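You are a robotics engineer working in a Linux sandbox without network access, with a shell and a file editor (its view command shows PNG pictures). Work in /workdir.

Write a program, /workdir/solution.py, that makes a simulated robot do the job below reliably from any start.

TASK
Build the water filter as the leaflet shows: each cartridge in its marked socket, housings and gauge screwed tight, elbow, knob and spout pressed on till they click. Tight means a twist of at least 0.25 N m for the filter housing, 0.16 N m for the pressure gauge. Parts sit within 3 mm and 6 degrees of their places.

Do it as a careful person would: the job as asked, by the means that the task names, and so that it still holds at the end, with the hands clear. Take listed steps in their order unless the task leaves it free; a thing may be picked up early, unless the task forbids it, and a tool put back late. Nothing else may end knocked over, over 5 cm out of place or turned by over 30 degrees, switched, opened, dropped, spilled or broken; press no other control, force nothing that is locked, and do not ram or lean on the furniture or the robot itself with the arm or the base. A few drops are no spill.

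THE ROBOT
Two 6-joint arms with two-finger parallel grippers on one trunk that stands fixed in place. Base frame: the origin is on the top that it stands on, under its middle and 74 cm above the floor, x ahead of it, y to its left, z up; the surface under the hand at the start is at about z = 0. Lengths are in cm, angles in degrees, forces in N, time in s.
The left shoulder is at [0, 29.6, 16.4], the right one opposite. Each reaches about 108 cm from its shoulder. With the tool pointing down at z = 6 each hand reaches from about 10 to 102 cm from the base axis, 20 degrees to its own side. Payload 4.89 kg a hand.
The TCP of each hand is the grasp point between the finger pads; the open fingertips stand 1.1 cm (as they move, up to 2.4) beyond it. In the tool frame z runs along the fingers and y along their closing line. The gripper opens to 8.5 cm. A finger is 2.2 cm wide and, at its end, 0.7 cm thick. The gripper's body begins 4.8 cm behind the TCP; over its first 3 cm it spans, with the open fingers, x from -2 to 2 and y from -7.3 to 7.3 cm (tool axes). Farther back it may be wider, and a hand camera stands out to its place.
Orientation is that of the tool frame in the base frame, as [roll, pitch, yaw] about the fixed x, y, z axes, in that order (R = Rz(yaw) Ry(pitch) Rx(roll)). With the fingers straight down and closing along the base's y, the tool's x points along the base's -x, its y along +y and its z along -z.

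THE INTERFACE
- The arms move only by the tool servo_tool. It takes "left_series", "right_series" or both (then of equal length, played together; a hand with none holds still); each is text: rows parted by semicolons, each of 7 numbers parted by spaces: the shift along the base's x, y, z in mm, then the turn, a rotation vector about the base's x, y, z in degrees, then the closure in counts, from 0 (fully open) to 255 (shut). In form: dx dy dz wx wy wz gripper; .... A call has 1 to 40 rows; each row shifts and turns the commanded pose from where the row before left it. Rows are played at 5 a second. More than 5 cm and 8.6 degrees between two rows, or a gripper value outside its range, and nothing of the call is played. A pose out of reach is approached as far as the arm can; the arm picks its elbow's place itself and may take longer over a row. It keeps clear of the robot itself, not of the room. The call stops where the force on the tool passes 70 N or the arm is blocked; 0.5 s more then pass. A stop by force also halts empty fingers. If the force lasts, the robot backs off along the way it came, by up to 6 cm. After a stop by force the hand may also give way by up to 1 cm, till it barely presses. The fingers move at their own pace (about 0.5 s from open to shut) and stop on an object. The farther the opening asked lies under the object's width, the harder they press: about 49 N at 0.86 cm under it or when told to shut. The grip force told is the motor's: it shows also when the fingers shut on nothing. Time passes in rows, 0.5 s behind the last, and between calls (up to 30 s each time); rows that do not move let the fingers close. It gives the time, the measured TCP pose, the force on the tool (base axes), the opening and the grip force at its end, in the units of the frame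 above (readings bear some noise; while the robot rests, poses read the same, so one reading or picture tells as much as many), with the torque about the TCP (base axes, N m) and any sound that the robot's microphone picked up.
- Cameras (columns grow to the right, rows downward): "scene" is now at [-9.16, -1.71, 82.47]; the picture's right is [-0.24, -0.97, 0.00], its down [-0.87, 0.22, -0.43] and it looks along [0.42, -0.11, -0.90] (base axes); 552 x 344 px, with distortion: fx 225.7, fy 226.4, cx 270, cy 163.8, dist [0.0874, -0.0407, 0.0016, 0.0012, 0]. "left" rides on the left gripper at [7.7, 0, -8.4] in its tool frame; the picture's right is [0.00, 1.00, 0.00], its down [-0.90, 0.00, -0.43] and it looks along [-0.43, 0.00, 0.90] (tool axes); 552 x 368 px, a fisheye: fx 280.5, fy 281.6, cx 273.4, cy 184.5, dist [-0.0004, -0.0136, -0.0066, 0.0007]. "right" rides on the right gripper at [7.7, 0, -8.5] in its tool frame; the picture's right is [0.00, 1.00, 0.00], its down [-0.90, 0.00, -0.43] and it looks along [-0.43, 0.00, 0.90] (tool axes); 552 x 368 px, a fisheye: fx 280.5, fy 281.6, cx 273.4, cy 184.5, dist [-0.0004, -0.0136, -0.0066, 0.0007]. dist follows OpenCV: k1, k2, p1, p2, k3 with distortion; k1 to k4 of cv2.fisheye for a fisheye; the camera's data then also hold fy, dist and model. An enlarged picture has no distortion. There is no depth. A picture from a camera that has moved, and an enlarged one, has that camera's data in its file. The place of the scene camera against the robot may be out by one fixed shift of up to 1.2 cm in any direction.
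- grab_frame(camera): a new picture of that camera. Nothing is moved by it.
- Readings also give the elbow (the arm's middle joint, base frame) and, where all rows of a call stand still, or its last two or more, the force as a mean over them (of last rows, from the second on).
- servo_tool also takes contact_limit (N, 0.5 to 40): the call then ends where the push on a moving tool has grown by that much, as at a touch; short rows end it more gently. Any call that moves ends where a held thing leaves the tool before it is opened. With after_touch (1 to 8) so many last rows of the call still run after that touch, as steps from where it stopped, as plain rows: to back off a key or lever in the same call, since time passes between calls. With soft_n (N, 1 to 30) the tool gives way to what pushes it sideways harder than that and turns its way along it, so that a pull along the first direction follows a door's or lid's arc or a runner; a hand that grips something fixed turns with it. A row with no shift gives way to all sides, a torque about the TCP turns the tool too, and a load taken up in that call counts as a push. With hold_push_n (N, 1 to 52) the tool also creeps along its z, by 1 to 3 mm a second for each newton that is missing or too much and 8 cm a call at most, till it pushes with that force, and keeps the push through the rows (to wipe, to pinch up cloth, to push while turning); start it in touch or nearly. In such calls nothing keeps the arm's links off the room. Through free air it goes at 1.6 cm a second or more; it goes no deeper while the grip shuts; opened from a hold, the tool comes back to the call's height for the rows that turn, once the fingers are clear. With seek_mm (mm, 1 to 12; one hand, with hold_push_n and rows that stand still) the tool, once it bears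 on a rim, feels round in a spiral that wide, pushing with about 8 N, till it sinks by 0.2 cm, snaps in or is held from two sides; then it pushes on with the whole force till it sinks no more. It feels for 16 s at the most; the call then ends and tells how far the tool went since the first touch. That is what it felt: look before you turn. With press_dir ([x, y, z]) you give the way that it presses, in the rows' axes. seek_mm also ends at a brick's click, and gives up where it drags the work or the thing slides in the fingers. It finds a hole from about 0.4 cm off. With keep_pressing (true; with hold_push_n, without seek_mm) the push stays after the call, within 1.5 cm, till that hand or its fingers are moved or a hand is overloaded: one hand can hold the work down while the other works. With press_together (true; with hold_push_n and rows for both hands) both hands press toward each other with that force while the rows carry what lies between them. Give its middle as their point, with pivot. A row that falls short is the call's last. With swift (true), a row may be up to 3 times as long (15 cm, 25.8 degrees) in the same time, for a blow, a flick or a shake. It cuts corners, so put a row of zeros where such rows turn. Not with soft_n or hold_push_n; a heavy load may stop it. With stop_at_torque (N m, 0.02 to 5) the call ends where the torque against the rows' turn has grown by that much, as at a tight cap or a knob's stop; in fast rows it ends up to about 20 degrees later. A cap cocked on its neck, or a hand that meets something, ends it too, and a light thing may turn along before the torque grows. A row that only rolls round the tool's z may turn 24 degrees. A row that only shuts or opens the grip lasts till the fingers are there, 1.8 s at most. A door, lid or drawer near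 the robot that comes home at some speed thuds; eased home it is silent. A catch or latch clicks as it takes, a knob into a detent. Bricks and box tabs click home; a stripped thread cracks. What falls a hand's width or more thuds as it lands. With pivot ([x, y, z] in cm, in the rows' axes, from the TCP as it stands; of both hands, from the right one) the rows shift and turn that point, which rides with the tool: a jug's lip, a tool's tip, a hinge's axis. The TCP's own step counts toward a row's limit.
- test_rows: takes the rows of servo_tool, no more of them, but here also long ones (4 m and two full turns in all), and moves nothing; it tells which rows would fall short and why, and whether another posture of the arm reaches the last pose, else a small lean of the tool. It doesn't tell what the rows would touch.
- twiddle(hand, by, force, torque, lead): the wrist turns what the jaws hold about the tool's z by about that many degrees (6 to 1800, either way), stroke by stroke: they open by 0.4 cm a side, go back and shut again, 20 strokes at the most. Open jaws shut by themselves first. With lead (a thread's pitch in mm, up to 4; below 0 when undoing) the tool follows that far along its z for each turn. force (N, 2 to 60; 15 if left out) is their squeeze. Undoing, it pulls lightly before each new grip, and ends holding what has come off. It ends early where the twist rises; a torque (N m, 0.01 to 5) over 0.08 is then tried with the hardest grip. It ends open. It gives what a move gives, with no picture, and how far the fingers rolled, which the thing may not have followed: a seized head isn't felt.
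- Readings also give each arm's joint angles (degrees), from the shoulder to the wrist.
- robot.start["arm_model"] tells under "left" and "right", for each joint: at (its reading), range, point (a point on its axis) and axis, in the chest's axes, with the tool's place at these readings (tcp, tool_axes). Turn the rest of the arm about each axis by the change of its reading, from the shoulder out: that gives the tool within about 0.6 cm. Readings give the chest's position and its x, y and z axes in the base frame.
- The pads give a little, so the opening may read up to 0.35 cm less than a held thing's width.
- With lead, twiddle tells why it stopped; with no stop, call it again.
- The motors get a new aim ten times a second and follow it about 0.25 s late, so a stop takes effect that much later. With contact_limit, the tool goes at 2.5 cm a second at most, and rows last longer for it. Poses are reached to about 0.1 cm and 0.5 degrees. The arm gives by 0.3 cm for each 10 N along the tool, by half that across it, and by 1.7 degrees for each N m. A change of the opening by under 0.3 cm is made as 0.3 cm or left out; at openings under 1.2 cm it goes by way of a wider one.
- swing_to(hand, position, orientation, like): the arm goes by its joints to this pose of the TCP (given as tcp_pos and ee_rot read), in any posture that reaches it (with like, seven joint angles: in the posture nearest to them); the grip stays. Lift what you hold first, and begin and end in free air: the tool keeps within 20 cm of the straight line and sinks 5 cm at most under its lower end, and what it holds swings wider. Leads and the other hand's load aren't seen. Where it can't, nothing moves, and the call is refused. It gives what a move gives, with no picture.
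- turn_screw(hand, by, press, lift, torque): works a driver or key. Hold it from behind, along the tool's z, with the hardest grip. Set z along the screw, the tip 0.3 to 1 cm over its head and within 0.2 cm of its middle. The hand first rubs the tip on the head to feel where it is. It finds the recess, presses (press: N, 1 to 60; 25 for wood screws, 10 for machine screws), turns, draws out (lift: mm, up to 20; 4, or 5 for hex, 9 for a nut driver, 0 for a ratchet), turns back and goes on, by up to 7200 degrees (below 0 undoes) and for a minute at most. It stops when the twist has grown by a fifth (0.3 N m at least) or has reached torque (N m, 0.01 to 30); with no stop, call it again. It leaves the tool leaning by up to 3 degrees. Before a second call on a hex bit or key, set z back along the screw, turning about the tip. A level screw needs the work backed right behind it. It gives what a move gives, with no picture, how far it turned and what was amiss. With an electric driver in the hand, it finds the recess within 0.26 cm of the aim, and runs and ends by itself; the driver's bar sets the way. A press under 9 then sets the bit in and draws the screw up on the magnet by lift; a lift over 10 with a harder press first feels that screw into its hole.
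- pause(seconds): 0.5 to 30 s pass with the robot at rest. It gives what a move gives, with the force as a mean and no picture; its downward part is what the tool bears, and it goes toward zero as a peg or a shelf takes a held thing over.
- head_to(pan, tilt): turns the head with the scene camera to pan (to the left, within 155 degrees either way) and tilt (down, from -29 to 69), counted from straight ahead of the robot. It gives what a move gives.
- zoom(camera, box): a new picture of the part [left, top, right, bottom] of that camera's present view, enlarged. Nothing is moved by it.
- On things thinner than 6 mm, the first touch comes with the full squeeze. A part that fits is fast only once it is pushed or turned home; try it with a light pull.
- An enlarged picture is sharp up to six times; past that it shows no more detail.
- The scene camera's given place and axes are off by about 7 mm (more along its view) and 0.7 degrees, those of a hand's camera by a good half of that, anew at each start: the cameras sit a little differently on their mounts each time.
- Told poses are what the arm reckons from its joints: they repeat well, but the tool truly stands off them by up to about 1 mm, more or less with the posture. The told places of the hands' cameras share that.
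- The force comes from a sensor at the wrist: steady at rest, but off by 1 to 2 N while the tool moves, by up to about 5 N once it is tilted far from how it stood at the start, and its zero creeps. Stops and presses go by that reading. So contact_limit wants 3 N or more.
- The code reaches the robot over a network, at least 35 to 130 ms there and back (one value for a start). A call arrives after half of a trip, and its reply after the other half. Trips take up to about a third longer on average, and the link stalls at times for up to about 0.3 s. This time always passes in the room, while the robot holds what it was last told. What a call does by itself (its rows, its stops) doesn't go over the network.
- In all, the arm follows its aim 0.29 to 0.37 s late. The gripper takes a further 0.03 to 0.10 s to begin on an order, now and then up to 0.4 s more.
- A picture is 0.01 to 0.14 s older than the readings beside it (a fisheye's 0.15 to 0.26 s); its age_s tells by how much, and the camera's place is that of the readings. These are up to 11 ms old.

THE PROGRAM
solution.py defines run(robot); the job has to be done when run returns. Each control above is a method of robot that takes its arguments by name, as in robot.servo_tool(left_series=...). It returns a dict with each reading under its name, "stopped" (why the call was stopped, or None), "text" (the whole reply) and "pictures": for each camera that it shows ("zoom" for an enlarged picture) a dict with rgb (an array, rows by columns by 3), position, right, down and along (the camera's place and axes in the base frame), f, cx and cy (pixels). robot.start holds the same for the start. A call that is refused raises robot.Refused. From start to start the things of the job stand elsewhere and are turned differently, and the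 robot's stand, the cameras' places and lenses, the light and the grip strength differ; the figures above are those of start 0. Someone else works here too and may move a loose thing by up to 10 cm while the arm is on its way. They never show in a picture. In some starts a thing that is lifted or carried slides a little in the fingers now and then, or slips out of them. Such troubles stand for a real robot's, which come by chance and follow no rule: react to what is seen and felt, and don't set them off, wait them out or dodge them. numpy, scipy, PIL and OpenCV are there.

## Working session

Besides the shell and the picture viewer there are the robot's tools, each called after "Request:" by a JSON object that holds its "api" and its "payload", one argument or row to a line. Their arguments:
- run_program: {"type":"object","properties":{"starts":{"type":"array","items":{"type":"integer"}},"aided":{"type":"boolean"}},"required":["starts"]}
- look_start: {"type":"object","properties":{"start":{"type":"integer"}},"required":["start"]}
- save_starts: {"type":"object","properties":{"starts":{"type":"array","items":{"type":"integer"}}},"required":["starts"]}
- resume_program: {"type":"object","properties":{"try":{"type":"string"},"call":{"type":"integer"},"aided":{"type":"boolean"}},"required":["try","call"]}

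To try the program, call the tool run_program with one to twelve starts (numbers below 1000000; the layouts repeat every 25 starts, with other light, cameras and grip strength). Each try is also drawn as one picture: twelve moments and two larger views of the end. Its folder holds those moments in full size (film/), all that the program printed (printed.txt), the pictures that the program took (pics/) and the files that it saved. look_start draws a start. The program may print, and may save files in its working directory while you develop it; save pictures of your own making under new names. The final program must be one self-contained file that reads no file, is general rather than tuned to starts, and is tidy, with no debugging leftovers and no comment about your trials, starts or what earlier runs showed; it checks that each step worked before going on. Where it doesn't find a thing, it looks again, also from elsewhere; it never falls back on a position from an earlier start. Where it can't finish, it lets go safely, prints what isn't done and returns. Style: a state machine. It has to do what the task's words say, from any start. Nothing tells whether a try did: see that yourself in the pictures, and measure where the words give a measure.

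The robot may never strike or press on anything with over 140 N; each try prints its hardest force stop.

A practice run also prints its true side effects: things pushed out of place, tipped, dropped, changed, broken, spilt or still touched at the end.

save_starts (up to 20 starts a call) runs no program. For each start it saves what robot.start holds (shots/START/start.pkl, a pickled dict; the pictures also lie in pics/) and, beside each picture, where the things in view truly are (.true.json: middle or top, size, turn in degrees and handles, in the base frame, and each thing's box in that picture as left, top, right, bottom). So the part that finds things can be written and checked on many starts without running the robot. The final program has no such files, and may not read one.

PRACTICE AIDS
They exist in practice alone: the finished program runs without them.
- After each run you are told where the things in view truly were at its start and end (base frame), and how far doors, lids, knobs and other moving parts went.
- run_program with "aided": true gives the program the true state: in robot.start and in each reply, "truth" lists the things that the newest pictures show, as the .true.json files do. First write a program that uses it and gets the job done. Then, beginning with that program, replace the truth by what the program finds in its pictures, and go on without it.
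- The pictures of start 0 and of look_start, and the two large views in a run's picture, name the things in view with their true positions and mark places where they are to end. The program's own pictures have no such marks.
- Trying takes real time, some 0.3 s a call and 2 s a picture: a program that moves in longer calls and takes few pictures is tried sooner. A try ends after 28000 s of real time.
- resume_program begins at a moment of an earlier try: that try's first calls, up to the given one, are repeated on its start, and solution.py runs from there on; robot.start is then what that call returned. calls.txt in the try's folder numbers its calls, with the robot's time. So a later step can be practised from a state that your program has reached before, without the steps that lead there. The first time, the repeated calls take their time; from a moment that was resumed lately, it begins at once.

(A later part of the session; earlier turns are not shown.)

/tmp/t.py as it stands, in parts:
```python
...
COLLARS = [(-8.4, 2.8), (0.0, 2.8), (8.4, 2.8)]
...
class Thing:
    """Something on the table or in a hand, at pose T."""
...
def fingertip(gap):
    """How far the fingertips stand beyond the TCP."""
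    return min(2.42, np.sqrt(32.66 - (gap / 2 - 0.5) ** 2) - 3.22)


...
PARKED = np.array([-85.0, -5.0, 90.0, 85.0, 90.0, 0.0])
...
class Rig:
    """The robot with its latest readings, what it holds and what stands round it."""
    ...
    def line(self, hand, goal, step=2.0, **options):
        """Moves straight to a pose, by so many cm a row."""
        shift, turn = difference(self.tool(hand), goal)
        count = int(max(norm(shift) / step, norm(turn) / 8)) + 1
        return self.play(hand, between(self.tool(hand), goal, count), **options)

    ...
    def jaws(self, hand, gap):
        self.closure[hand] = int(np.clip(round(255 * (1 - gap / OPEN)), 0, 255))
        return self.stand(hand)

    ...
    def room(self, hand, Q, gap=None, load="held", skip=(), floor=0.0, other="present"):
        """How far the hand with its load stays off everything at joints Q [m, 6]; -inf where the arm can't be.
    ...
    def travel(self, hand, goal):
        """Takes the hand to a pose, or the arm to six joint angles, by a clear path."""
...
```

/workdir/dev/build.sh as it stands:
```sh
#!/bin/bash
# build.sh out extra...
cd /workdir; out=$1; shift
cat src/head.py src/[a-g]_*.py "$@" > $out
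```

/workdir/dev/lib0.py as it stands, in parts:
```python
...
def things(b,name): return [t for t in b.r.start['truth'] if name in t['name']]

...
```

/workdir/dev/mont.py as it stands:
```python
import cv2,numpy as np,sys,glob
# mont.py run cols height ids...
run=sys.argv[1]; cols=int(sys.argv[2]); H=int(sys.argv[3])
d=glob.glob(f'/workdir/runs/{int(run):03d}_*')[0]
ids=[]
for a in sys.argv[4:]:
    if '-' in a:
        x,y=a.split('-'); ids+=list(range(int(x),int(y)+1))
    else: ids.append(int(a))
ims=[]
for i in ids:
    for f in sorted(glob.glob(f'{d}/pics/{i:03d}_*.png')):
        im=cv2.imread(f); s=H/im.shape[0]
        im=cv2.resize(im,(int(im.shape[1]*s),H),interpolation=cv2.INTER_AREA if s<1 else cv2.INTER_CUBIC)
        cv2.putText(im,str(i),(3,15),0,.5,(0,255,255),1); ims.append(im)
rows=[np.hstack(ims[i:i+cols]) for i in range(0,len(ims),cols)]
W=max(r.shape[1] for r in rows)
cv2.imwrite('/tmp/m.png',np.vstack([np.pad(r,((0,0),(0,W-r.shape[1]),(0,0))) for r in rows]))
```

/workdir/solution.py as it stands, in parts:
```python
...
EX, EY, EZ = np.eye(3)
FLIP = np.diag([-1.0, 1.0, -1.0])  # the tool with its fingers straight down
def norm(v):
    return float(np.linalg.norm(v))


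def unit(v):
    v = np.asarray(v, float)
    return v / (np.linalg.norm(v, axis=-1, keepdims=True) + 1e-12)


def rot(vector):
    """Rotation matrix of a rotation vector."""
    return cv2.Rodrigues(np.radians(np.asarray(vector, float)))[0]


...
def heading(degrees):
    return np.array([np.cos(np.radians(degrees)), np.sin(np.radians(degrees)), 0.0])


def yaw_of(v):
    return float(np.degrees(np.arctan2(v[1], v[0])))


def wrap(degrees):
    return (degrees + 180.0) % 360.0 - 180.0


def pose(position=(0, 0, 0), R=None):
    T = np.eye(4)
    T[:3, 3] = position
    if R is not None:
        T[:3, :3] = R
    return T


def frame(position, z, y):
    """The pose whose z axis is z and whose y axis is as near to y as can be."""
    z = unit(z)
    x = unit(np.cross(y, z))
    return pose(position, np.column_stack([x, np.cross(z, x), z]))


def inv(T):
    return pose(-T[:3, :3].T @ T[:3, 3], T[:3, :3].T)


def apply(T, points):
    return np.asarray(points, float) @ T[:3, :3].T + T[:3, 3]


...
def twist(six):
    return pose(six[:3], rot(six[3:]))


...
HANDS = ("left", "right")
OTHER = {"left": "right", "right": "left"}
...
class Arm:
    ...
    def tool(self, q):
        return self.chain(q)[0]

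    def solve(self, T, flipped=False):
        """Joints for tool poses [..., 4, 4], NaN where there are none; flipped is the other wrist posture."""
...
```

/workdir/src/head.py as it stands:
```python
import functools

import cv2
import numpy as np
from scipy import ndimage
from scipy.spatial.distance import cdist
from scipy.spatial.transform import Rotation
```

```bash
cd /workdir; cat > src/e_views.py <<'E'


# ----------------------------------------------------------------------------
# Seeing: the hands' cameras and their enlarged pictures
# ----------------------------------------------------------------------------
def camera_pose(picture):
    return frame(picture["position"], picture["along"], picture["down"])


class Camera:
    """A hand's camera. Its error is the correction of its told place, in the tool frame."""

    def __init__(self, rig, hand):
        self.rig, self.hand = rig, hand
        self.lens = rig.robot.start["pictures"][hand]
        self.place = inv(rig.tool(hand)) @ camera_pose(self.lens)
        self.error = np.eye(4)

    def aim(self, point, distance, sight, yaw, raised=8.0):
        """The tool pose that shows a point along a line of sight, so many degrees above the picture's middle."""
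        eye = frame(np.asarray(point) - distance * unit(sight), sight, heading(yaw))
        return eye @ twist([0, 0, 0, -raised, 0, 0]) @ inv(self.place)

    def view(self, point, size):
        """An enlarged picture of a square of this size round a point."""
        x, y, z = local = apply(inv(self.rig.tool(self.hand) @ self.error @ self.place), point)
        lens, off_axis = self.lens, np.arctan2(np.hypot(x, y), z)
        height, width = lens["rgb"].shape[:2]
        middle = np.array([lens["cx"], lens["cy"]]) + lens["f"] * off_axis * unit([x, y])
        half = min(max(lens["f"] * np.arctan(size / 2 / norm(local)), 40), height / 2 - 1)
        middle = np.clip(middle, half, [width - half, height - half])
        box = [int(v) for v in (*(middle - half), *(middle - half + int(2 * half)))]
        return View(self.rig.robot.zoom(camera=self.hand, box=box)["pictures"]["zoom"], self)


class View:
    """A picture without distortion, and where it was taken from."""

    def __init__(self, picture, camera):
        self.camera, self.rgb = camera, picture["rgb"]
        self.f, self.middle = picture["f"], np.array([picture["cx"], picture["cy"]])
        self.tool = camera.rig.tool(camera.hand)
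        self.told = inv(self.tool) @ camera_pose(picture)

    @property
    def T(self):
        return self.tool @ self.camera.error @ self.told
E
cat > dev/x0.py <<'E'


import pickle
KINDS={'filter base':'base','rubber gasket':'gasket','sediment cartridge':'sediment','carbon cartridge':'carbon','mineral cartridge':'mineral','filter housing':'housing','mesh strainer':'strainer','inlet elbow':'elbow','pressure gauge':'gauge','tap knob':'knob','swan-neck spout':'spout','water filter leaflet':'leaflet'}
def from_truth(t,flip=False):
    k=KINDS[t['name']]; c=np.array(t['centre'],float); y=t['yaw']+180*flip
    if k=='leaflet': return Thing(k,pose(c*[1,1,0]-heading(y+90)*9.65,rot([0,0,y])))
    if t['tilt']<45: return Thing(k,pose([c[0],c[1],t['foot_top_z'][0]],rot([0,0,y])))
    if k=='housing': T=frame(c,heading(y),EZ); return Thing(k,T@pose([0,0,-5.35]))
    if k=='elbow': T=frame(c,heading(y-90),-EZ)@twist([0,0,0,0,0,6.5]); return Thing(k,T@pose([-.8,0,-1.5]))
    if k=='spout': T=frame(c,heading(y-90)-.075*EZ,EZ)@twist([0,0,0,0,0,-3]); return Thing(k,T@pose([-2.05,0,-4.95]))
def info(rig,h,tag='',r=None):
    l=rig.readings; extra=''
    if r is not None:
        extra=[x for x in r['text'].split('\n') if not x.startswith(('time','left_','right_','chest','head','left joints','right joints'))]
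    print(tag,'t',l['time'],l[h+'_tcp_pos'],l[h+'_ee_rot'],'F',l[h+'_force'],'T',l[h+'_ft_torque'],'gap',l[h+'_finger_gap'],l[h+'_grasp_force'],extra or '')
def down(p,yaw): return pose(p,rot([0,0,yaw])@FLIP)
def setup(robot):
    rig=Rig(robot); seen=set()
    for t in robot.start['truth']:
        if tuple(t['centre']) not in seen and t['name'] in KINDS: seen.add(tuple(t['centre'])); rig.things.append(from_truth(t))
    rig.cams={h:Camera(rig,h) for h in HANDS}
    return rig
def get(rig,kind): return sorted([t for t in rig.things if t.kind==kind],key=lambda t:-t.T[0,3])
def snap(rig,h,p,size,show=None):
    v=rig.cams[h].view(p,size); return v
def truth(rig,name):
    r=rig.robot.grab_frame(camera='scene')
    print('   truth',[(t['name'],t['centre'],t['yaw'],t['tilt'],t['size']) for t in r['truth'] if any(n in t['name'] for n in name.split())])
def best_yaw(rig,h,p,yaws,gap,skip=()):
    Ts=np.array([down(p,y) for y in yaws]); Q=rig.arms[h].solve(Ts); r=rig.room(h,Q,gap=gap,skip=skip,other=None)
    return yaws[int(np.argmax(r.clip(max=1)-np.nan_to_num(np.abs(Q[:,5]))/1000))]
def watch(rig,h,p,dist=26,elev=35):
    """Puts the other camera where it sees a point from the side."""
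    c=[]
    for az in range(0,360,15):
        s=heading(az)*np.cos(np.radians(elev))-EZ*np.sin(np.radians(elev))
        T=rig.cams[h].aim(p,dist,s,az+180); q=rig.arms[h].solve(T)
        if rig.room(h,q)[0]>2: c.append((abs(wrap(az-(90 if h=='right' else -90))),az,T))
    rig.travel(h,min(c,key=lambda x:x[:2])[2])
E
cat > dev/x1.py <<'E'
def run(robot):
    rig=setup(robot); L,R='left','right'; base=get(rig,'base')[0]; by=yaw_of(base.T[:3,0])
    print([(t.kind,t.T[:3,3].round(1).tolist()) for t in rig.things])
    rig.travel(R,PARKED)
    G=get(rig,'gasket'); ry=yaw_of(G[0].T[:3,0])
    # fingertip heights
    spot=np.array([50,25,0.])
    for g in (8.5,5.7,3.5,2,0):
        rig.travel(L,down(spot+[0,0,8],0)); rig.jaws(L,g); rig.line(L,down(spot+[0,0,3.2],0))
        r=rig.line(L,down(spot+[0,0,0.5],0),step=.08,contact_limit=3); info(rig,L,'tip %.1f'%g,r)
        rig.line(L,down(spot+[0,0,8],0))
    watch(rig,R,apply(base.T,[0,2.8,4]),dist=38)
    for k,(g,squash) in enumerate(zip(G,(.15,.3,.5))):
        p=g.T[:3,3]; y=best_yaw(rig,L,p+[0,0,14],[ry,ry+180],7)
        rig.travel(L,down(p+[0,0,14],y)); rig.jaws(L,7.2); snap(rig,L,p,14)
        z=fingertip(5.7)-.15
        rig.line(L,down(p+[0,0,z+1],y)); r=rig.line(L,down(p+[0,0,z],y),step=.2,contact_limit=5); info(rig,L,'at ring',r)
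        r=rig.jaws(L,5.9-squash); info(rig,L,'grip',r); snap(rig,L,p,10)
        rig.load[L]=(g,inv(rig.tool(L))@g.T)
        rig.line(L,down(p+[0,0,15],y)); info(rig,L,'lifted'); snap(rig,L,g.centre,10); truth(rig,'gasket')
        c=apply(base.T,[*COLLARS[k],0]); y=best_yaw(rig,L,c+[0,0,15],[by+90,by-90],6)
        rig.travel(L,down(c+[0,0,15],y)); rig.line(L,down(c+[0,0,z+4.9],y)); snap(rig,R,c+[0,0,4],12)
        r=rig.line(L,down(c+[0,0,z+3.0],y),step=.1,contact_limit=6); info(rig,L,'down',r); snap(rig,R,c+[0,0,4],12); snap(rig,L,c+[0,0,4],10)
        r=rig.jaws(L,7.2); rig.load[L]=None; info(rig,L,'open',r)
        rig.line(L,down(c+[0,0,15],y)); snap(rig,L,c+[0,0,4],10); truth(rig,'gasket base')
E
dev/build.sh solution.py dev/x0.py dev/x1.py; grep -A17 '== 9 ' /tmp/tab.txt
```

```text
== 9 [62.39, 21.1, 30.11] [53.42, -41.28, 34.59] [-4.4, 61.1] [0.01, -0.01, 16.39]
   carbon cartridge [34.8, 22.4, 5.0] [3.6, 3.6, 10.0] -93.0 0 [0.0, 10.0] 
   filter base [28.0, -6.0, 2.7] [27.0, 14.0, 5.3] -160.0 0 [0.0, 5.3] 
   filter housing [39.4, -26.9, 2.9] [5.9, 5.9, 10.7] 89.0 90 [-0.1, 5.9] 
   filter housing [55.8, -47.6, 2.9] [5.9, 5.9, 10.7] -92.0 90 [-0.1, 5.9] 
   filter housing [56.1, -33.2, 2.9] [5.9, 5.9, 10.7] 171.0 90 [-0.1, 5.9] 
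   inlet elbow [40.8, -42.7, 0.9] [3.6, 2.0, 3.0] -55.0 90 [-0.3, 2.1] 
   mesh strainer [18.1, -49.5, 1.3] [1.2, 1.2, 2.6] 85.0 0 [0.0, 2.6] 
   mineral cartridge [33.8, 12.3, 5.0] [3.6, 3.6, 10.0] -156.0 0 [0.0, 10.0] 
   pressure gauge [32.0, -22.9, 1.5] [3.8, 3.8, 3.0] 11.0 0 [0.0, 3.0] 
   rubber gasket [17.9, 32.2, 1.8] [5.9, 5.9, 0.5] -71.0 0 [1.5, 2.0] 
   rubber gasket [20.6, 24.1, 1.8] [5.9, 5.9, 0.5] -71.0 0 [1.5, 2.0] 
   rubber gasket [23.4, 16.1, 1.8] [5.9, 5.9, 0.5] -71.0 0 [1.5, 2.0] 
   sediment cartridge [33.3, 44.3, 5.0] [3.6, 3.6, 10.0] -23.0 0 [0.0, 10.0] 
   swan-neck spout [38.2, -37.6, 0.7] [5.9, 1.8, 9.9] 91.0 94 [-0.6, 2.0] 
   tap knob [48.6, -46.4, 1.4] [2.8, 2.8, 2.8] -62.0 0 [0.0, 2.8] 
   water filter leaflet [64.7, 4.5, 13.3] [42.0, 19.3, 26.5] -71.0 0 [0.0, 26.5] 
== 10 [47.45, 0.51, 28.8] [60.7, -51.09, 34.08] [-9.6, 66.0] [-0.03, -0.01, 16.41]
```

Request:
{"api": "run_program", "payload": {
  "starts": [9],
  "aided": true
}}

```text
start 9: the program crashed; ended at 4 s after 1 calls; force stops 0; side effects: none; picture: runs/012_start9/film.png
truly, at the start (base frame, cm): filter base middle [28.0, -6.0, 2.7], turned -160.0 degrees; rubber gasket middle [17.9, 32.2, 1.8], turned -71.0 degrees; sediment cartridge middle [33.3, 44.3, 5.0], turned -23.0 degrees; rubber gasket middle [20.6, 24.1, 1.8], turned -71.0 degrees; carbon cartridge middle [34.8, 22.4, 5.0], turned -93.0 degrees; rubber gasket middle [23.4, 16.1, 1.8], turned -71.0 degrees; mineral cartridge middle [33.8, 12.3, 5.0], turned -156.0 degrees; mesh strainer middle [18.1, -49.5, 1.3], turned 85.0 degrees; filter housing middle [39.4, -26.9, 2.9], turned 89.0 degrees; filter housing middle [56.1, -33.2, 2.9], turned 171.0 degrees; filter housing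 middle [55.8, -47.6, 2.9], turned -92.0 degrees; inlet elbow middle [40.8, -42.7, 0.9], turned -55.0 degrees; pressure gauge middle [32.0, -22.9, 1.5], turned 11.0 degrees; tap knob middle [48.6, -46.4, 1.4], turned -62.0 degrees; swan-neck spout middle [38.2, -37.6, 0.7], turned 91.0 degrees; water filter leaflet middle [64.7, 4.5, 13.3], turned -71.0 degrees
truly, at the end (base frame, cm): filter base middle [28.0, -6.0, 2.7], turned -160.0 degrees; rubber gasket middle [17.9, 32.2, 1.8], turned -71.0 degrees; sediment cartridge middle [33.3, 44.3, 5.0], turned -23.0 degrees; rubber gasket middle [20.6, 24.1, 1.8], turned -71.0 degrees; carbon cartridge middle [34.8, 22.4, 5.0], turned -93.0 degrees; rubber gasket middle [23.4, 16.1, 1.8], turned -71.0 degrees; mineral cartridge middle [33.8, 12.3, 5.0], turned -156.0 degrees; mesh strainer middle [18.1, -49.5, 1.3], turned 85.0 degrees; filter housing middle [39.4, -26.9, 2.9], turned 89.0 degrees; filter housing middle [56.1, -33.2, 2.9], turned 171.0 degrees; filter housing middle [55.8, -47.6, 2.9], turned -92.0 degrees; inlet elbow middle [40.8, -42.7, 0.9], turned -55.0 degrees; pressure gauge middle [32.0, -22.9, 1.5], turned 11.0 degrees; tap knob middle [48.6, -46.4, 1.4], turned -62.0 degrees; swan-neck spout middle [38.2, -37.6, 0.7], turned 91.0 degrees; water filter leaflet middle [64.7, 4.5, 13.3], turned -71.0 degrees
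[('base', [28.0, -6.0, 0.0]), ('gasket', [17.9, 32.2, 1.5]), ('sediment', [33.3, 44.3, 0.0]), ('gasket', [20.6, 24.1, 1.5]), ('carbon', [34.8, 22.4, 0.0]), ('gasket', [23.4, 16.1, 1.5]), ('mineral', [33.8, 12.3, 0.0]), ('strainer', [18.1, -49.5, 0.0]), ('housing', [39.3, -32.2, 2.9]), ('housing', [61.4, -34.0, 2.9]), ('housing', [56.0, -42.3, 2.9]), ('elbow', [42.5, -42.5, 1.0]), ('gauge', [32.0, -22.9, 0.0]), ('knob', [48.6, -46.4, 0.0]), ('spout', [33.3, -39.7, 1.2]), ('leaflet', [55.6, 1.4, 0.0])]
Traceback (most recent call last):
  File "solution.py", line 806, in run
    rig.travel(L,down(spot+[0,0,8],0)); rig.jaws(L,g); rig.line(L,down(spot+[0,0,3.2],0))
    ~~~~~~~~~~^^^^^^^^^^^^^^^^^^^^^^^^
  File "solution.py", line 695, in travel
    raise Setback(f"the {hand} hand has no room where it is to go")
<run_path>.Setback: the left hand has no room where it is to go
```

```bash
cd /workdir; sed -i 's/spot=np.array(\[50,25,0.\])/spot=np.array([48,-15,0.])/' dev/x1.py; dev/build.sh solution.py dev/x0.py dev/x1.py
```

```text
(no output)
```

Request:
{"api": "run_program", "payload": {
  "starts": [9],
  "aided": true
}}

```text
start 9: the program crashed; ended at 105 s after 63 calls; force stops 0; side effects: none; picture: runs/013_start9/film.png
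truly, at the start (base frame, cm): filter base middle [28.0, -6.0, 2.7], turned -160.0 degrees; rubber gasket middle [17.9, 32.2, 1.8], turned -71.0 degrees; sediment cartridge middle [33.3, 44.3, 5.0], turned -23.0 degrees; rubber gasket middle [20.6, 24.1, 1.8], turned -71.0 degrees; carbon cartridge middle [34.8, 22.4, 5.0], turned -93.0 degrees; rubber gasket middle [23.4, 16.1, 1.8], turned -71.0 degrees; mineral cartridge middle [33.8, 12.3, 5.0], turned -156.0 degrees; mesh strainer middle [18.1, -49.5, 1.3], turned 85.0 degrees; filter housing middle [39.4, -26.9, 2.9], turned 89.0 degrees; filter housing middle [56.1, -33.2, 2.9], turned 171.0 degrees; filter housing middle [55.8, -47.6, 2.9], turned -92.0 degrees; inlet elbow middle [40.8, -42.7, 0.9], turned -55.0 degrees; pressure gauge middle [32.0, -22.9, 1.5], turned 11.0 degrees; tap knob middle [48.6, -46.4, 1.4], turned -62.0 degrees; swan-neck spout middle [38.2, -37.6, 0.7], turned 91.0 degrees; water filter leaflet middle [64.7, 4.5, 13.3], turned -71.0 degrees
truly, at the end (base frame, cm): filter base middle [28.0, -6.0, 2.7], turned -160.0 degrees; rubber gasket middle [17.9, 32.2, 1.8], turned -71.0 degrees; sediment cartridge middle [33.3, 44.3, 5.0], turned -23.0 degrees; rubber gasket middle [20.6, 24.1, 1.8], turned -71.0 degrees; carbon cartridge middle [34.8, 22.4, 5.0], turned -93.0 degrees; rubber gasket middle [23.4, 16.1, 1.8], turned -71.0 degrees; mineral cartridge middle [33.8, 12.3, 5.0], turned -156.0 degrees; filter housing middle [39.4, -26.9, 2.9], turned 89.0 degrees; filter housing middle [56.1, -33.2, 2.9], turned 171.0 degrees; filter housing middle [55.8, -47.6, 2.9], turned -92.0 degrees; pressure gauge middle [32.0, -22.9, 1.5], turned 11.0 degrees; tap knob middle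 [48.6, -46.4, 1.4], turned -62.0 degrees; swan-neck spout middle [38.2, -37.6, 0.7], turned 91.0 degrees; fittings board middle [25.0, -37.0, 1.2], turned -90.0 degrees; gasket rest middle [20.6, 24.1, 0.8], turned -71.0 degrees; water filter leaflet middle [64.7, 4.5, 13.3], turned -71.0 degrees
 gasket', [20.6, 24.1, 1.8], -71.0, 0, [5.9, 5.9, 0.5]), ('rubber gasket', [23.4, 16.1, 1.8], -71.0, 0, [5.9, 5.9, 0.5]), ('gasket rest', [20.6, 24.1, 0.8], -71.0, 0, [24.0, 6.8, 1.5])]
down t 76.0 [36.92, -5.78, 4.93] [180.0, 0.1, 109.6] F [-0.7, 0.8, 4.4] T [0.03, -0.01, -0.02] gap 5.8 0.9 
open t 77.5 [36.91, -5.8, 4.81] [180.0, 0.1, 109.6] F [-0.3, 0.0, 0.5] T [-0.02, -0.04, 0.02] gap 7.21 0.1 
   truth [('filter base', [28.0, -6.0, 2.7], -160.0, 0, [27.0, 14.0, 5.3]), ('rubber gasket', [17.9, 32.2, 1.8], -71.0, 0, [5.9, 5.9, 0.5]), ('rubber gasket', [20.6, 24.1, 1.8], -71.0, 0, [5.9, 5.9, 0.5]), ('rubber gasket', [23.4, 16.1, 1.8], -71.0, 0, [5.9, 5.9, 0.5])]
at ring t 87.9 [20.61, 24.11, 4.72] [-179.8, 0.0, 109.1] F [0.0, -0.2, 0.5] T [0.02, 0.0, 0.01] gap 7.21 0.3 
grip t 89.1 [20.61, 24.1, 4.72] [180.0, -0.4, 109.1] F [-0.1, -0.3, 0.7] T [0.02, -0.01, 0.02] gap 5.59 0.1 
lifted t 91.2 [20.56, 24.15, 16.5] [180.0, 0.2, 109.1] F [0.3, -0.1, 0.0] T [-0.01, 0.04, -0.02] gap 5.59 0.2 
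   truth [('rubber gasket', [17.9, 32.2, 1.8], -71.0, 0, [5.9, 5.9, 0.5]), ('rubber gasket', [20.6, 24.1, 1.8], -71.0, 0, [5.9, 5.9, 0.5]), ('rubber gasket', [23.4, 16.1, 1.8], -71.0, 0, [5.9, 5.9, 0.5]), ('gasket rest', [20.6, 24.1, 0.8], -71.0, 0, [24.0, 6.8, 1.5])]
down t 101.1 [29.01, -8.71, 4.98] [-179.9, 0.0, 110.1] F [0.1, 0.0, 1.2] T [-0.03, -0.01, 0.01] gap 5.59 0.5 ["stopped in row 20 (left hand): the force on the tool changed by as much as was asked; the commanded pose now lies on the row's line, as far along as the tool got"]
open t 102.6 [29.01, -8.7, 4.98] [-179.8, 0.0, 110.1] F [0.2, 0.0, 0.3] T [-0.03, 0.04, 0.01] gap 7.21 0.1 
   truth [('filter base', [28.0, -6.0, 2.7], -160.0, 0, [27.0, 14.0, 5.3]), ('rubber gasket', [17.9, 32.2, 1.8], -71.0, 0, [5.9, 5.9, 0.5]), ('rubber gasket', [20.6, 24.1, 1.8], -71.0, 0, [5.9, 5.9, 0.5]), ('rubber gasket', [23.4, 16.1, 1.8], -71.0, 0, [5.9, 5.9, 0.5])]
Traceback (most recent call last):
  File "solution.py", line 812, in run
    rig.travel(L,down(p+[0,0,14],y)); rig.jaws(L,7.2); snap(rig,L,p,14)
    ~~~~~~~~~~^^^^^^^^^^^^^^^^^^^^^^
  File "solution.py", line 695, in travel
    raise Setback(f"the {hand} hand has no room where it is to go")
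<run_path>.Setback: the left hand has no room where it is to go
```

```bash
cd /workdir; cut -c1-330 $(ls -d runs/* | tail -1)/printed.txt | tail -n +2; ls $(ls -d runs/* | tail -1)/pics | grep png | tr '\n' ' '
```

```text
tip 8.5 t 18.2 [48.09, -14.96, 1.08] [-180.0, 0.1, -179.9] F [0.4, 0.0, 1.4] T [-0.02, 0.07, 0.01] gap 8.52 0.8 ["stopped in row 30 (left hand): the force on the tool changed by as much as was asked; the commanded pose now lies on the row's line, as far along as the tool got"]
tip 5.7 t 26.7 [47.99, -15.03, 1.94] [-180.0, 0.2, -179.9] F [-0.3, 0.1, 1.1] T [0.0, -0.04, 0.03] gap 5.71 0.3 ["stopped in row 19 (left hand): the force on the tool changed by as much as was asked; the commanded pose now lies on the row's line, as far along as the tool got"]
tip 3.5 t 34.3 [48.03, -14.97, 2.3] [-180.0, 0.2, -179.9] F [0.5, -0.1, 1.6] T [0.01, 0.05, 0.02] gap 3.52 0.1 ["stopped in row 14 (left hand): the force on the tool changed by as much as was asked; the commanded pose now lies on the row's line, as far along as the tool got"]
tip 2.0 t 41.6 [47.99, -15.03, 2.4] [180.0, 0.1, -179.9] F [0.0, -0.1, 1.4] T [0.02, 0.0, 0.01] gap 2.04 0.1 ["stopped in row 14 (left hand): the force on the tool changed by as much as was asked; the commanded pose now lies on the row's line, as far along as the tool got"]
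tip 0.0 t 48.8 [48.03, -15.02, 2.38] [179.5, -0.3, -179.9] F [0.0, 0.2, 0.5] T [-0.01, -0.01, 0.01] gap 0.0 40.1 ["stopped in row 12 (left hand): the force on the tool changed by as much as was asked; the commanded pose now lies on the row's line, as far along as the tool got"]
at ring t 63.0 [23.38, 16.13, 3.32] [179.9, -0.1, 109.1] F [-0.2, 0.1, 0.2] T [-0.02, -0.04, 0.03] gap 7.28 0.0 
grip t 64.4 [23.38, 16.13, 3.32] [179.9, -0.1, 109.1] F [-0.2, 0.0, 0.3] T [-0.01, -0.04, 0.02] gap 5.8 1.1 
lifted t 66.7 [23.38, 16.16, 16.47] [179.9, -0.1, 109.1] F [0.3, -0.1, -0.8] T [0.01, 0.02, 0.0] gap 5.76 0.0 
   truth [('rubber gasket', [17.9, 32.2, 1.8], -71.0, 0, [5.9, 5.9, 0.5]), ('rubber gasket', [20.6, 24.1, 1.8], -71.0, 0, [5.9, 5.9, 0.5]), ('rubber gasket', [23.4, 16.1, 1.8], -71.0, 0, [5.9, 5.9, 0.5]), ('gasket rest', [20.6, 24.1, 0.8], -71.0, 0, [24.0, 6.8, 1.5])]
down t 76.0 [36.92, -5.78, 4.93] [180.0, 0.1, 109.6] F [-0.7, 0.8, 4.4] T [0.03, -0.01, -0.02] gap 5.8 0.9 
open t 77.5 [36.91, -5.8, 4.81] [180.0, 0.1, 109.6] F [-0.3, 0.0, 0.5] T [-0.02, -0.04, 0.02] gap 7.21 0.1 
   truth [('filter base', [28.0, -6.0, 2.7], -160.0, 0, [27.0, 14.0, 5.3]), ('rubber gasket', [17.9, 32.2, 1.8], -71.0, 0, [5.9, 5.9, 0.5]), ('rubber gasket', [20.6, 24.1, 1.8], -71.0, 0, [5.9, 5.9, 0.5]), ('rubber gasket', [23.4, 16.1, 1.8], -71.0, 0, [5.9, 5.9, 0.5])]
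at ring t 87.9 [20.61, 24.11, 4.72] [-179.8, 0.0, 109.1] F [0.0, -0.2, 0.5] T [0.02, 0.0, 0.01] gap 7.21 0.3 
grip t 89.1 [20.61, 24.1, 4.72] [180.0, -0.4, 109.1] F [-0.1, -0.3, 0.7] T [0.02, -0.01, 0.02] gap 5.59 0.1 
lifted t 91.2 [20.56, 24.15, 16.5] [180.0, 0.2, 109.1] F [0.3, -0.1, 0.0] T [-0.01, 0.04, -0.02] gap 5.59 0.2 
   truth [('rubber gasket', [17.9, 32.2, 1.8], -71.0, 0, [5.9, 5.9, 0.5]), ('rubber gasket', [20.6, 24.1, 1.8], -71.0, 0, [5.9, 5.9, 0.5]), ('rubber gasket', [23.4, 16.1, 1.8], -71.0, 0, [5.9, 5.9, 0.5]), ('gasket rest', [20.6, 24.1, 0.8], -71.0, 0, [24.0, 6.8, 1.5])]
down t 101.1 [29.01, -8.71, 4.98] [-179.9, 0.0, 110.1] F [0.1, 0.0, 1.2] T [-0.03, -0.01, 0.01] gap 5.59 0.5 ["stopped in row 20 (left hand): the force on the tool changed by as much as was asked; the commanded pose now lies on the row's line, as far along as the tool got"]
open t 102.6 [29.01, -8.7, 4.98] [-179.8, 0.0, 110.1] F [0.2, 0.0, 0.3] T [-0.03, 0.04, 0.01] gap 7.21 0.1 
   truth [('filter base', [28.0, -6.0, 2.7], -160.0, 0, [27.0, 14.0, 5.3]), ('rubber gasket', [17.9, 32.2, 1.8], -71.0, 0, [5.9, 5.9, 0.5]), ('rubber gasket', [20.6, 24.1, 1.8], -71.0, 0, [5.9, 5.9, 0.5]), ('rubber gasket', [23.4, 16.1, 1.8], -71.0, 0, [5.9, 5.9, 0.5])]
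Traceback (most recent call last):
  File "solution.py", line 812, in run
    rig.travel(L,down(p+[0,0,14],y)); rig.jaws(L,7.2); snap(rig,L,p,14)
    ~~~~~~~~~~^^^^^^^^^^^^^^^^^^^^^^
  File "solution.py", line 695, in travel
    raise Setback(f"the {hand} hand has no room where it is to go")
<run_path>.Setback: the left hand has no room where it is to go
000_left.png 000_right.png 000_scene.png 033_zoom.png 038_zoom.png 041_zoom.png 042_scene.png 045_zoom.png 048_zoom.png 049_zoom.png 052_zoom.png 053_scene.png 056_zoom.png 061_zoom.png 064_zoom.png 065_scene.png 068_zoom.png 071_zoom.png 072_zoom.png 075_zoom.png 076_scene.png 
```

```bash
cd /workdir; sed -n 44,50p runs/013_start9/calls.txt | cut -c1-400; python3 dev/mont.py 13 5 330 33 38 41 45 48 49 52 56 61 64
```

```text
44 82.5 s servo_tool
45 83.5 s servo_tool
46 83.6 s zoom
47 85.6 s servo_tool
48 87.9 s servo_tool
49 89.1 s servo_tool
50 89.2 s zoom
```

View /tmp/m.png

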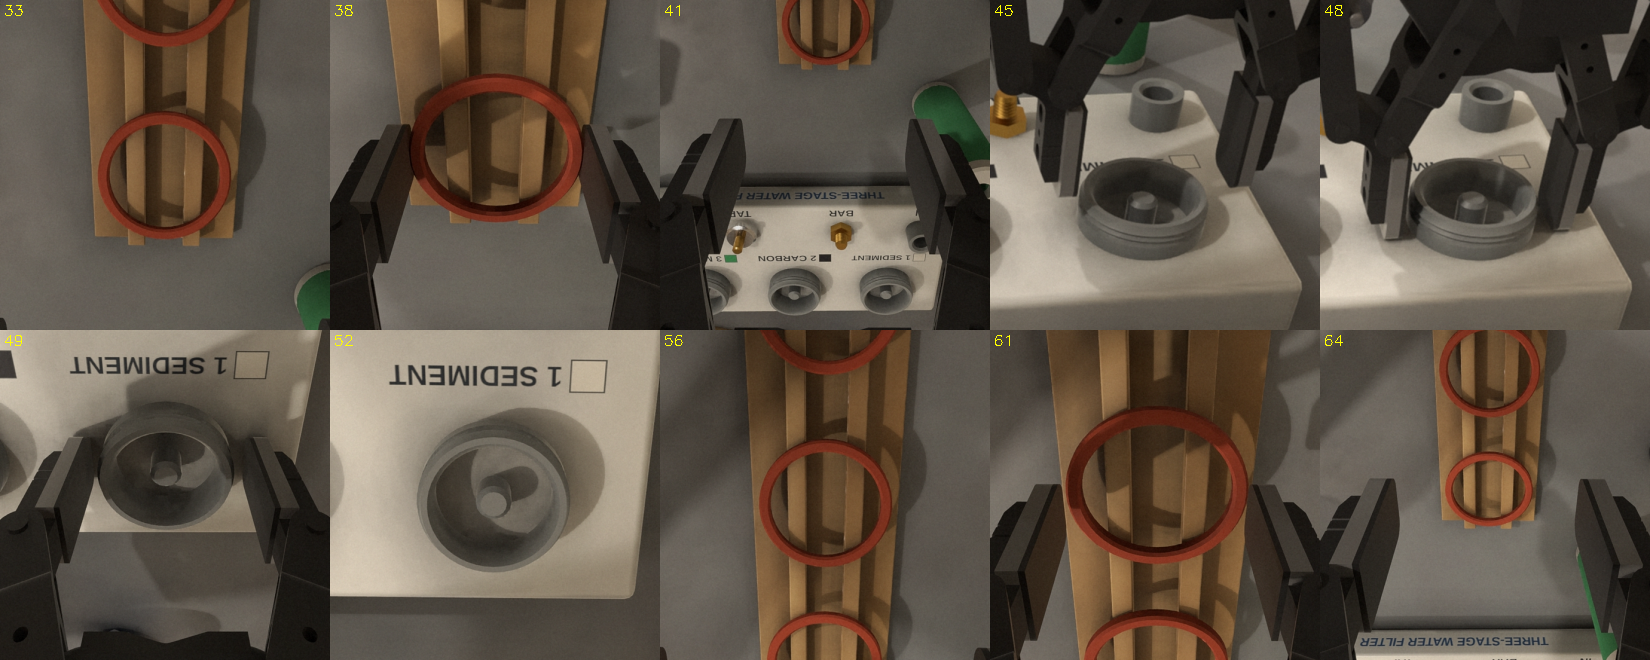

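```bash
cd /workdir; cat > dev/x1.py <<'E'
def run(robot):
    rig=setup(robot); L,R='left','right'; base=get(rig,'base')[0]; by=yaw_of(base.T[:3,0])
    rig.travel(R,PARKED)
    G=get(rig,'gasket'); ry=yaw_of(G[0].T[:3,0])
    for k,(g,squash,h) in enumerate(zip(G,(.3,.5,.9),(L,R,R))):
        o=OTHER[h]; rig.travel(o,PARKED)
        z=fingertip(5.7)-.3
        p=g.T[:3,3].copy(); y=best_yaw(rig,h,p+[0,0,z],[ry,ry+180],7)
        rig.travel(h,down(p+[0,0,14],y)); rig.jaws(h,7.2)
        r=rig.line(h,down(p+[0,0,z],y),step=1); info(rig,h,'at ring',r)
        if k==0: print(r['text'])
        r=rig.jaws(h,5.9-squash); info(rig,h,'grip',r); snap(rig,h,p,10)
        rig.load[h]=(g,inv(rig.tool(h))@g.T)
        rig.line(h,down(p+[0,0,15],y)); info(rig,h,'lifted'); snap(rig,h,g.centre,10); truth(rig,'gasket')
        c=apply(base.T,[*COLLARS[k],0]); y=best_yaw(rig,h,c+[0,0,15],[by+90,by-90],6)
        rig.travel(h,down(c+[0,0,15],y)); watch(rig,o,c+[0,0,4],dist=30); rig.line(h,down(c+[0,0,z+4.9],y)); snap(rig,o,c+[0,0,4],12)
        r=rig.line(h,down(c+[0,0,z+3.3],y),step=.1,contact_limit=6); info(rig,h,'down',r); snap(rig,o,c+[0,0,4],12); snap(rig,h,c+[0,0,4],10)
        r=rig.jaws(h,7.2); rig.load[h]=None; info(rig,h,'open',r)
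        rig.line(h,down(c+[0,0,15],y)); snap(rig,h,c+[0,0,4],10); truth(rig,'gasket base')
E
dev/build.sh solution.py dev/x0.py dev/x1.py; cat > dev/last.sh <<'E'
#!/bin/bash
d=$(ls -d /workdir/runs/* | tail -1); echo $d; cut -c1-${1:-260} $d/printed.txt; ls $d/pics | grep zoom.png | cut -d_ -f1 | tr '\n' ' '
E
chmod +x dev/last.sh
```

```text
(no output)
```

Request:
{"api": "run_program", "payload": {
  "starts": [9],
  "aided": true
}}

```text
start 9: the program crashed; ended at 59 s after 30 calls; force stops 0; side effects: none; picture: runs/014_start9/film.png
truly, at the start (base frame, cm): filter base middle [28.0, -6.0, 2.7], turned -160.0 degrees; rubber gasket middle [17.9, 32.2, 1.8], turned -71.0 degrees; sediment cartridge middle [33.3, 44.3, 5.0], turned -23.0 degrees; rubber gasket middle [20.6, 24.1, 1.8], turned -71.0 degrees; carbon cartridge middle [34.8, 22.4, 5.0], turned -93.0 degrees; rubber gasket middle [23.4, 16.1, 1.8], turned -71.0 degrees; mineral cartridge middle [33.8, 12.3, 5.0], turned -156.0 degrees; mesh strainer middle [18.1, -49.5, 1.3], turned 85.0 degrees; filter housing middle [39.4, -26.9, 2.9], turned 89.0 degrees; filter housing middle [56.1, -33.2, 2.9], turned 171.0 degrees; filter housing middle [55.8, -47.6, 2.9], turned -92.0 degrees; inlet elbow middle [40.8, -42.7, 0.9], turned -55.0 degrees; pressure gauge middle [32.0, -22.9, 1.5], turned 11.0 degrees; tap knob middle [48.6, -46.4, 1.4], turned -62.0 degrees; swan-neck spout middle [38.2, -37.6, 0.7], turned 91.0 degrees; water filter leaflet middle [64.7, 4.5, 13.3], turned -71.0 degrees
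truly, at the end (base frame, cm): filter base middle [28.0, -6.0, 2.7], turned -160.0 degrees; rubber gasket middle [17.9, 32.2, 1.8], turned -71.0 degrees; sediment cartridge middle [33.3, 44.3, 5.0], turned -23.0 degrees; rubber gasket middle [20.6, 24.1, 1.8], turned -71.0 degrees; carbon cartridge middle [34.8, 22.4, 5.0], turned -93.0 degrees; rubber gasket middle [23.4, 16.0, 1.8], turned -71.0 degrees; mineral cartridge middle [33.8, 12.3, 5.0], turned -156.0 degrees; filter housing middle [39.4, -26.9, 2.9], turned 89.0 degrees; filter housing middle [56.1, -33.2, 2.9], turned 171.0 degrees; filter housing middle [55.8, -47.6, 2.9], turned -92.0 degrees; inlet elbow middle [40.8, -42.7, 0.9], turned -55.0 degrees; pressure gauge middle [32.0, -22.9, 1.5], turned 11.0 degrees; tap knob middle [48.6, -46.4, 1.4], turned -62.0 degrees; swan-neck spout middle [38.2, -37.6, 0.7], turned 91.0 degrees; fittings board middle [25.0, -37.0, 1.2], turned -90.0 degrees; gasket rest middle [20.6, 24.1, 0.8], turned -71.0 degrees
, 0.0, 89.9, 84.8, 90.0, -0.2]
right_elbow: [6.4, -38.3, 58.71]
left joints allow a turn about the tool's z of: [130.0, -210.0]
chest position: [0.01, -0.01, 16.39]
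chest axes: [[1.0, 0.0, 0.0], [0.0, 1.0, 0.0], [0.0, 0.0, 1.0]]
head pan, tilt: [-4.4, 61.1]
grip t 14.0 [23.39, 16.15, 3.18] [180.0, -0.1, 108.9] F [0.0, -0.1, 0.9] T [0.02, -0.03, 0.01] gap 5.64 0.3 
lifted t 16.3 [23.43, 16.1, 16.46] [179.8, 0.1, 109.4] F [-0.4, 0.0, 0.2] T [-0.02, -0.06, 0.01] gap 5.64 0.0 
   truth [('rubber gasket', [17.9, 32.2, 1.8], -71.0, 0, [5.9, 5.9, 0.5]), ('rubber gasket', [20.6, 24.1, 1.8], -71.0, 0, [5.9, 5.9, 0.5]), ('rubber gasket', [23.4, 16.0, 1.8], -71.0, 0, [5.9, 5.9, 0.5]), ('gasket rest', [20.6, 24.1, 0.8], -71.0, 0, [24.0, 6.8, 1.5])]
down t 29.5 [36.82, -5.83, 5.02] [180.0, -0.3, 110.0] F [-0.2, -0.4, 0.5] T [0.04, -0.03, 0.03] gap 5.64 0.0 
open t 31.0 [36.81, -5.82, 5.02] [179.5, -0.1, 110.0] F [0.2, -0.1, 0.2] T [0.0, 0.02, 0.02] gap 7.24 0.0 
   truth [('filter base', [28.0, -6.0, 2.7], -160.0, 0, [27.0, 14.0, 5.3]), ('rubber gasket', [17.9, 32.2, 1.8], -71.0, 0, [5.9, 5.9, 0.5]), ('rubber gasket', [20.6, 24.1, 1.8], -71.0, 0, [5.9, 5.9, 0.5]), ('rubber gasket', [23.4, 16.0, 1.8], -71.0, 0, [5.9, 5.9, 0.5])]
at ring t 52.7 [20.68, 24.12, 3.21] [180.0, -0.1, -70.8] F [0.1, 0.1, 0.3] T [0.0, 0.03, 0.01] gap 7.21 0.0 
grip t 53.9 [20.66, 24.13, 3.21] [180.0, -0.1, -70.8] F [-0.4, 0.2, 0.5] T [0.0, -0.07, 0.02] gap 5.44 0.2 
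lifted t 56.2 [20.56, 24.1, 16.54] [-179.9, 0.0, -71.3] F [-0.3, -0.1, -0.4] T [0.04, -0.06, 0.01] gap 5.41 0.1 
   truth [('rubber gasket', [17.9, 32.2, 1.8], -71.0, 0, [5.9, 5.9, 0.5]), ('rubber gasket', [20.6, 24.1, 1.8], -71.0, 0, [5.9, 5.9, 0.5]), ('rubber gasket', [23.4, 16.0, 1.8], -71.0, 0, [5.9, 5.9, 0.5]), ('gasket rest', [20.6, 24.1, 0.8], -71.0, 0, [24.0, 6.8, 1.5])]
Traceback (most recent call last):
  File "solution.py", line 813, in run
    rig.travel(h,down(c+[0,0,15],y)); watch(rig,o,c+[0,0,4],dist=30); rig.line(h,down(c+[0,0,z+4.9],y)); snap(rig,o,c+[0,0,4],12)
                                      ~~~~~^^^^^^^^^^^^^^^^^^^^^^^^^
  File "solution.py", line 797, in watch
    rig.travel(h,min(c,key=lambda x:x[:2])[2])
                 ~~~^^^^^^^^^^^^^^^^^^^^^^
ValueError: min() iterable argument is empty
```

```bash
cd /workdir; dev/last.sh | head -60
```

```text
/workdir/runs/014_start9
at ring t 12.9 [23.39, 16.15, 3.18] [180.0, -0.1, 108.9] F [-0.3, -0.2, 0.8] T [0.03, -0.04, 0.0] gap 7.24 0.0 
time: 12.9
left_tcp_pos: [23.39, 16.15, 3.18]
left_ee_rot: [180.0, -0.1, 108.9]
left_force: [-0.3, -0.2, 0.8]
left_ft_torque: [0.03, -0.04, 0.0]
left_finger_gap: 7.24
left_grasp_force: 0.0
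left_joint angles: [30.6, -7.7, 0.0, 150.2, 142.4, 90.1, -40.4]
left_elbow: [0.71, 44.3, 58.5]
right_tcp_pos: [23.25, -86.02, 37.98]
right_ee_rot: [180.0, -0.1, 95.1]
right_force: [0.3, -0.1, -0.1]
right_ft_torque: [0.03, 0.05, 0.01]
right_finger_gap: 8.52
right_grasp_force: 0.1
right_joint angles: [-85.1, -4.9, 0.0, 89.9, 84.8, 90.0, -0.2]
right_elbow: [6.4, -38.3, 58.71]
left joints allow a turn about the tool's z of: [130.0, -210.0]
chest position: [0.01, -0.01, 16.39]
chest axes: [[1.0, 0.0, 0.0], [0.0, 1.0, 0.0], [0.0, 0.0, 1.0]]
head pan, tilt: [-4.4, 61.1]
grip t 14.0 [23.39, 16.15, 3.18] [180.0, -0.1, 108.9] F [0.0, -0.1, 0.9] T [0.02, -0.03, 0.01] gap 5.64 0.3 
lifted t 16.3 [23.43, 16.1, 16.46] [179.8, 0.1, 109.4] F [-0.4, 0.0, 0.2] T [-0.02, -0.06, 0.01] gap 5.64 0.0 
   truth [('rubber gasket', [17.9, 32.2, 1.8], -71.0, 0, [5.9, 5.9, 0.5]), ('rubber gasket', [20.6, 24.1, 1.8], -71.0, 0, [5.9, 5.9, 0.5]), ('rubber gasket', [23.4, 16.0, 1.8], -71.0, 0, [5.9, 5.9, 0.5]), ('gasket rest', [20.6, 24.1, 0.8], -71.0, 0, [24.0, 6.8
down t 29.5 [36.82, -5.83, 5.02] [180.0, -0.3, 110.0] F [-0.2, -0.4, 0.5] T [0.04, -0.03, 0.03] gap 5.64 0.0 
open t 31.0 [36.81, -5.82, 5.02] [179.5, -0.1, 110.0] F [0.2, -0.1, 0.2] T [0.0, 0.02, 0.02] gap 7.24 0.0 
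   truth [('filter base', [28.0, -6.0, 2.7], -160.0, 0, [27.0, 14.0, 5.3]), ('rubber gasket', [17.9, 32.2, 1.8], -71.0, 0, [5.9, 5.9, 0.5]), ('rubber gasket', [20.6, 24.1, 1.8], -71.0, 0, [5.9, 5.9, 0.5]), ('rubber gasket', [23.4, 16.0, 1.8], -71.0, 0, [5.9, 5
at ring t 52.7 [20.68, 24.12, 3.21] [180.0, -0.1, -70.8] F [0.1, 0.1, 0.3] T [0.0, 0.03, 0.01] gap 7.21 0.0 
grip t 53.9 [20.66, 24.13, 3.21] [180.0, -0.1, -70.8] F [-0.4, 0.2, 0.5] T [0.0, -0.07, 0.02] gap 5.44 0.2 
lifted t 56.2 [20.56, 24.1, 16.54] [-179.9, 0.0, -71.3] F [-0.3, -0.1, -0.4] T [0.04, -0.06, 0.01] gap 5.41 0.1 
   truth [('rubber gasket', [17.9, 32.2, 1.8], -71.0, 0, [5.9, 5.9, 0.5]), ('rubber gasket', [20.6, 24.1, 1.8], -71.0, 0, [5.9, 5.9, 0.5]), ('rubber gasket', [23.4, 16.0, 1.8], -71.0, 0, [5.9, 5.9, 0.5]), ('gasket rest', [20.6, 24.1, 0.8], -71.0, 0, [24.0, 6.8
Traceback (most recent call last):
  File "solution.py", line 813, in run
    rig.travel(h,down(c+[0,0,15],y)); watch(rig,o,c+[0,0,4],dist=30); rig.line(h,down(c+[0,0,z+4.9],y)); snap(rig,o,c+[0,0,4],12)
                                      ~~~~~^^^^^^^^^^^^^^^^^^^^^^^^^
  File "solution.py", line 797, in watch
    rig.travel(h,min(c,key=lambda x:x[:2])[2])
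                 ~~~^^^^^^^^^^^^^^^^^^^^^^
ValueError: min() iterable argument is empty
008 010 016 019 020 023 033 035 
```

```bash
cd /workdir; python3 dev/mont.py 14 4 400 8 10 33 35
```

```text
(no output)
```

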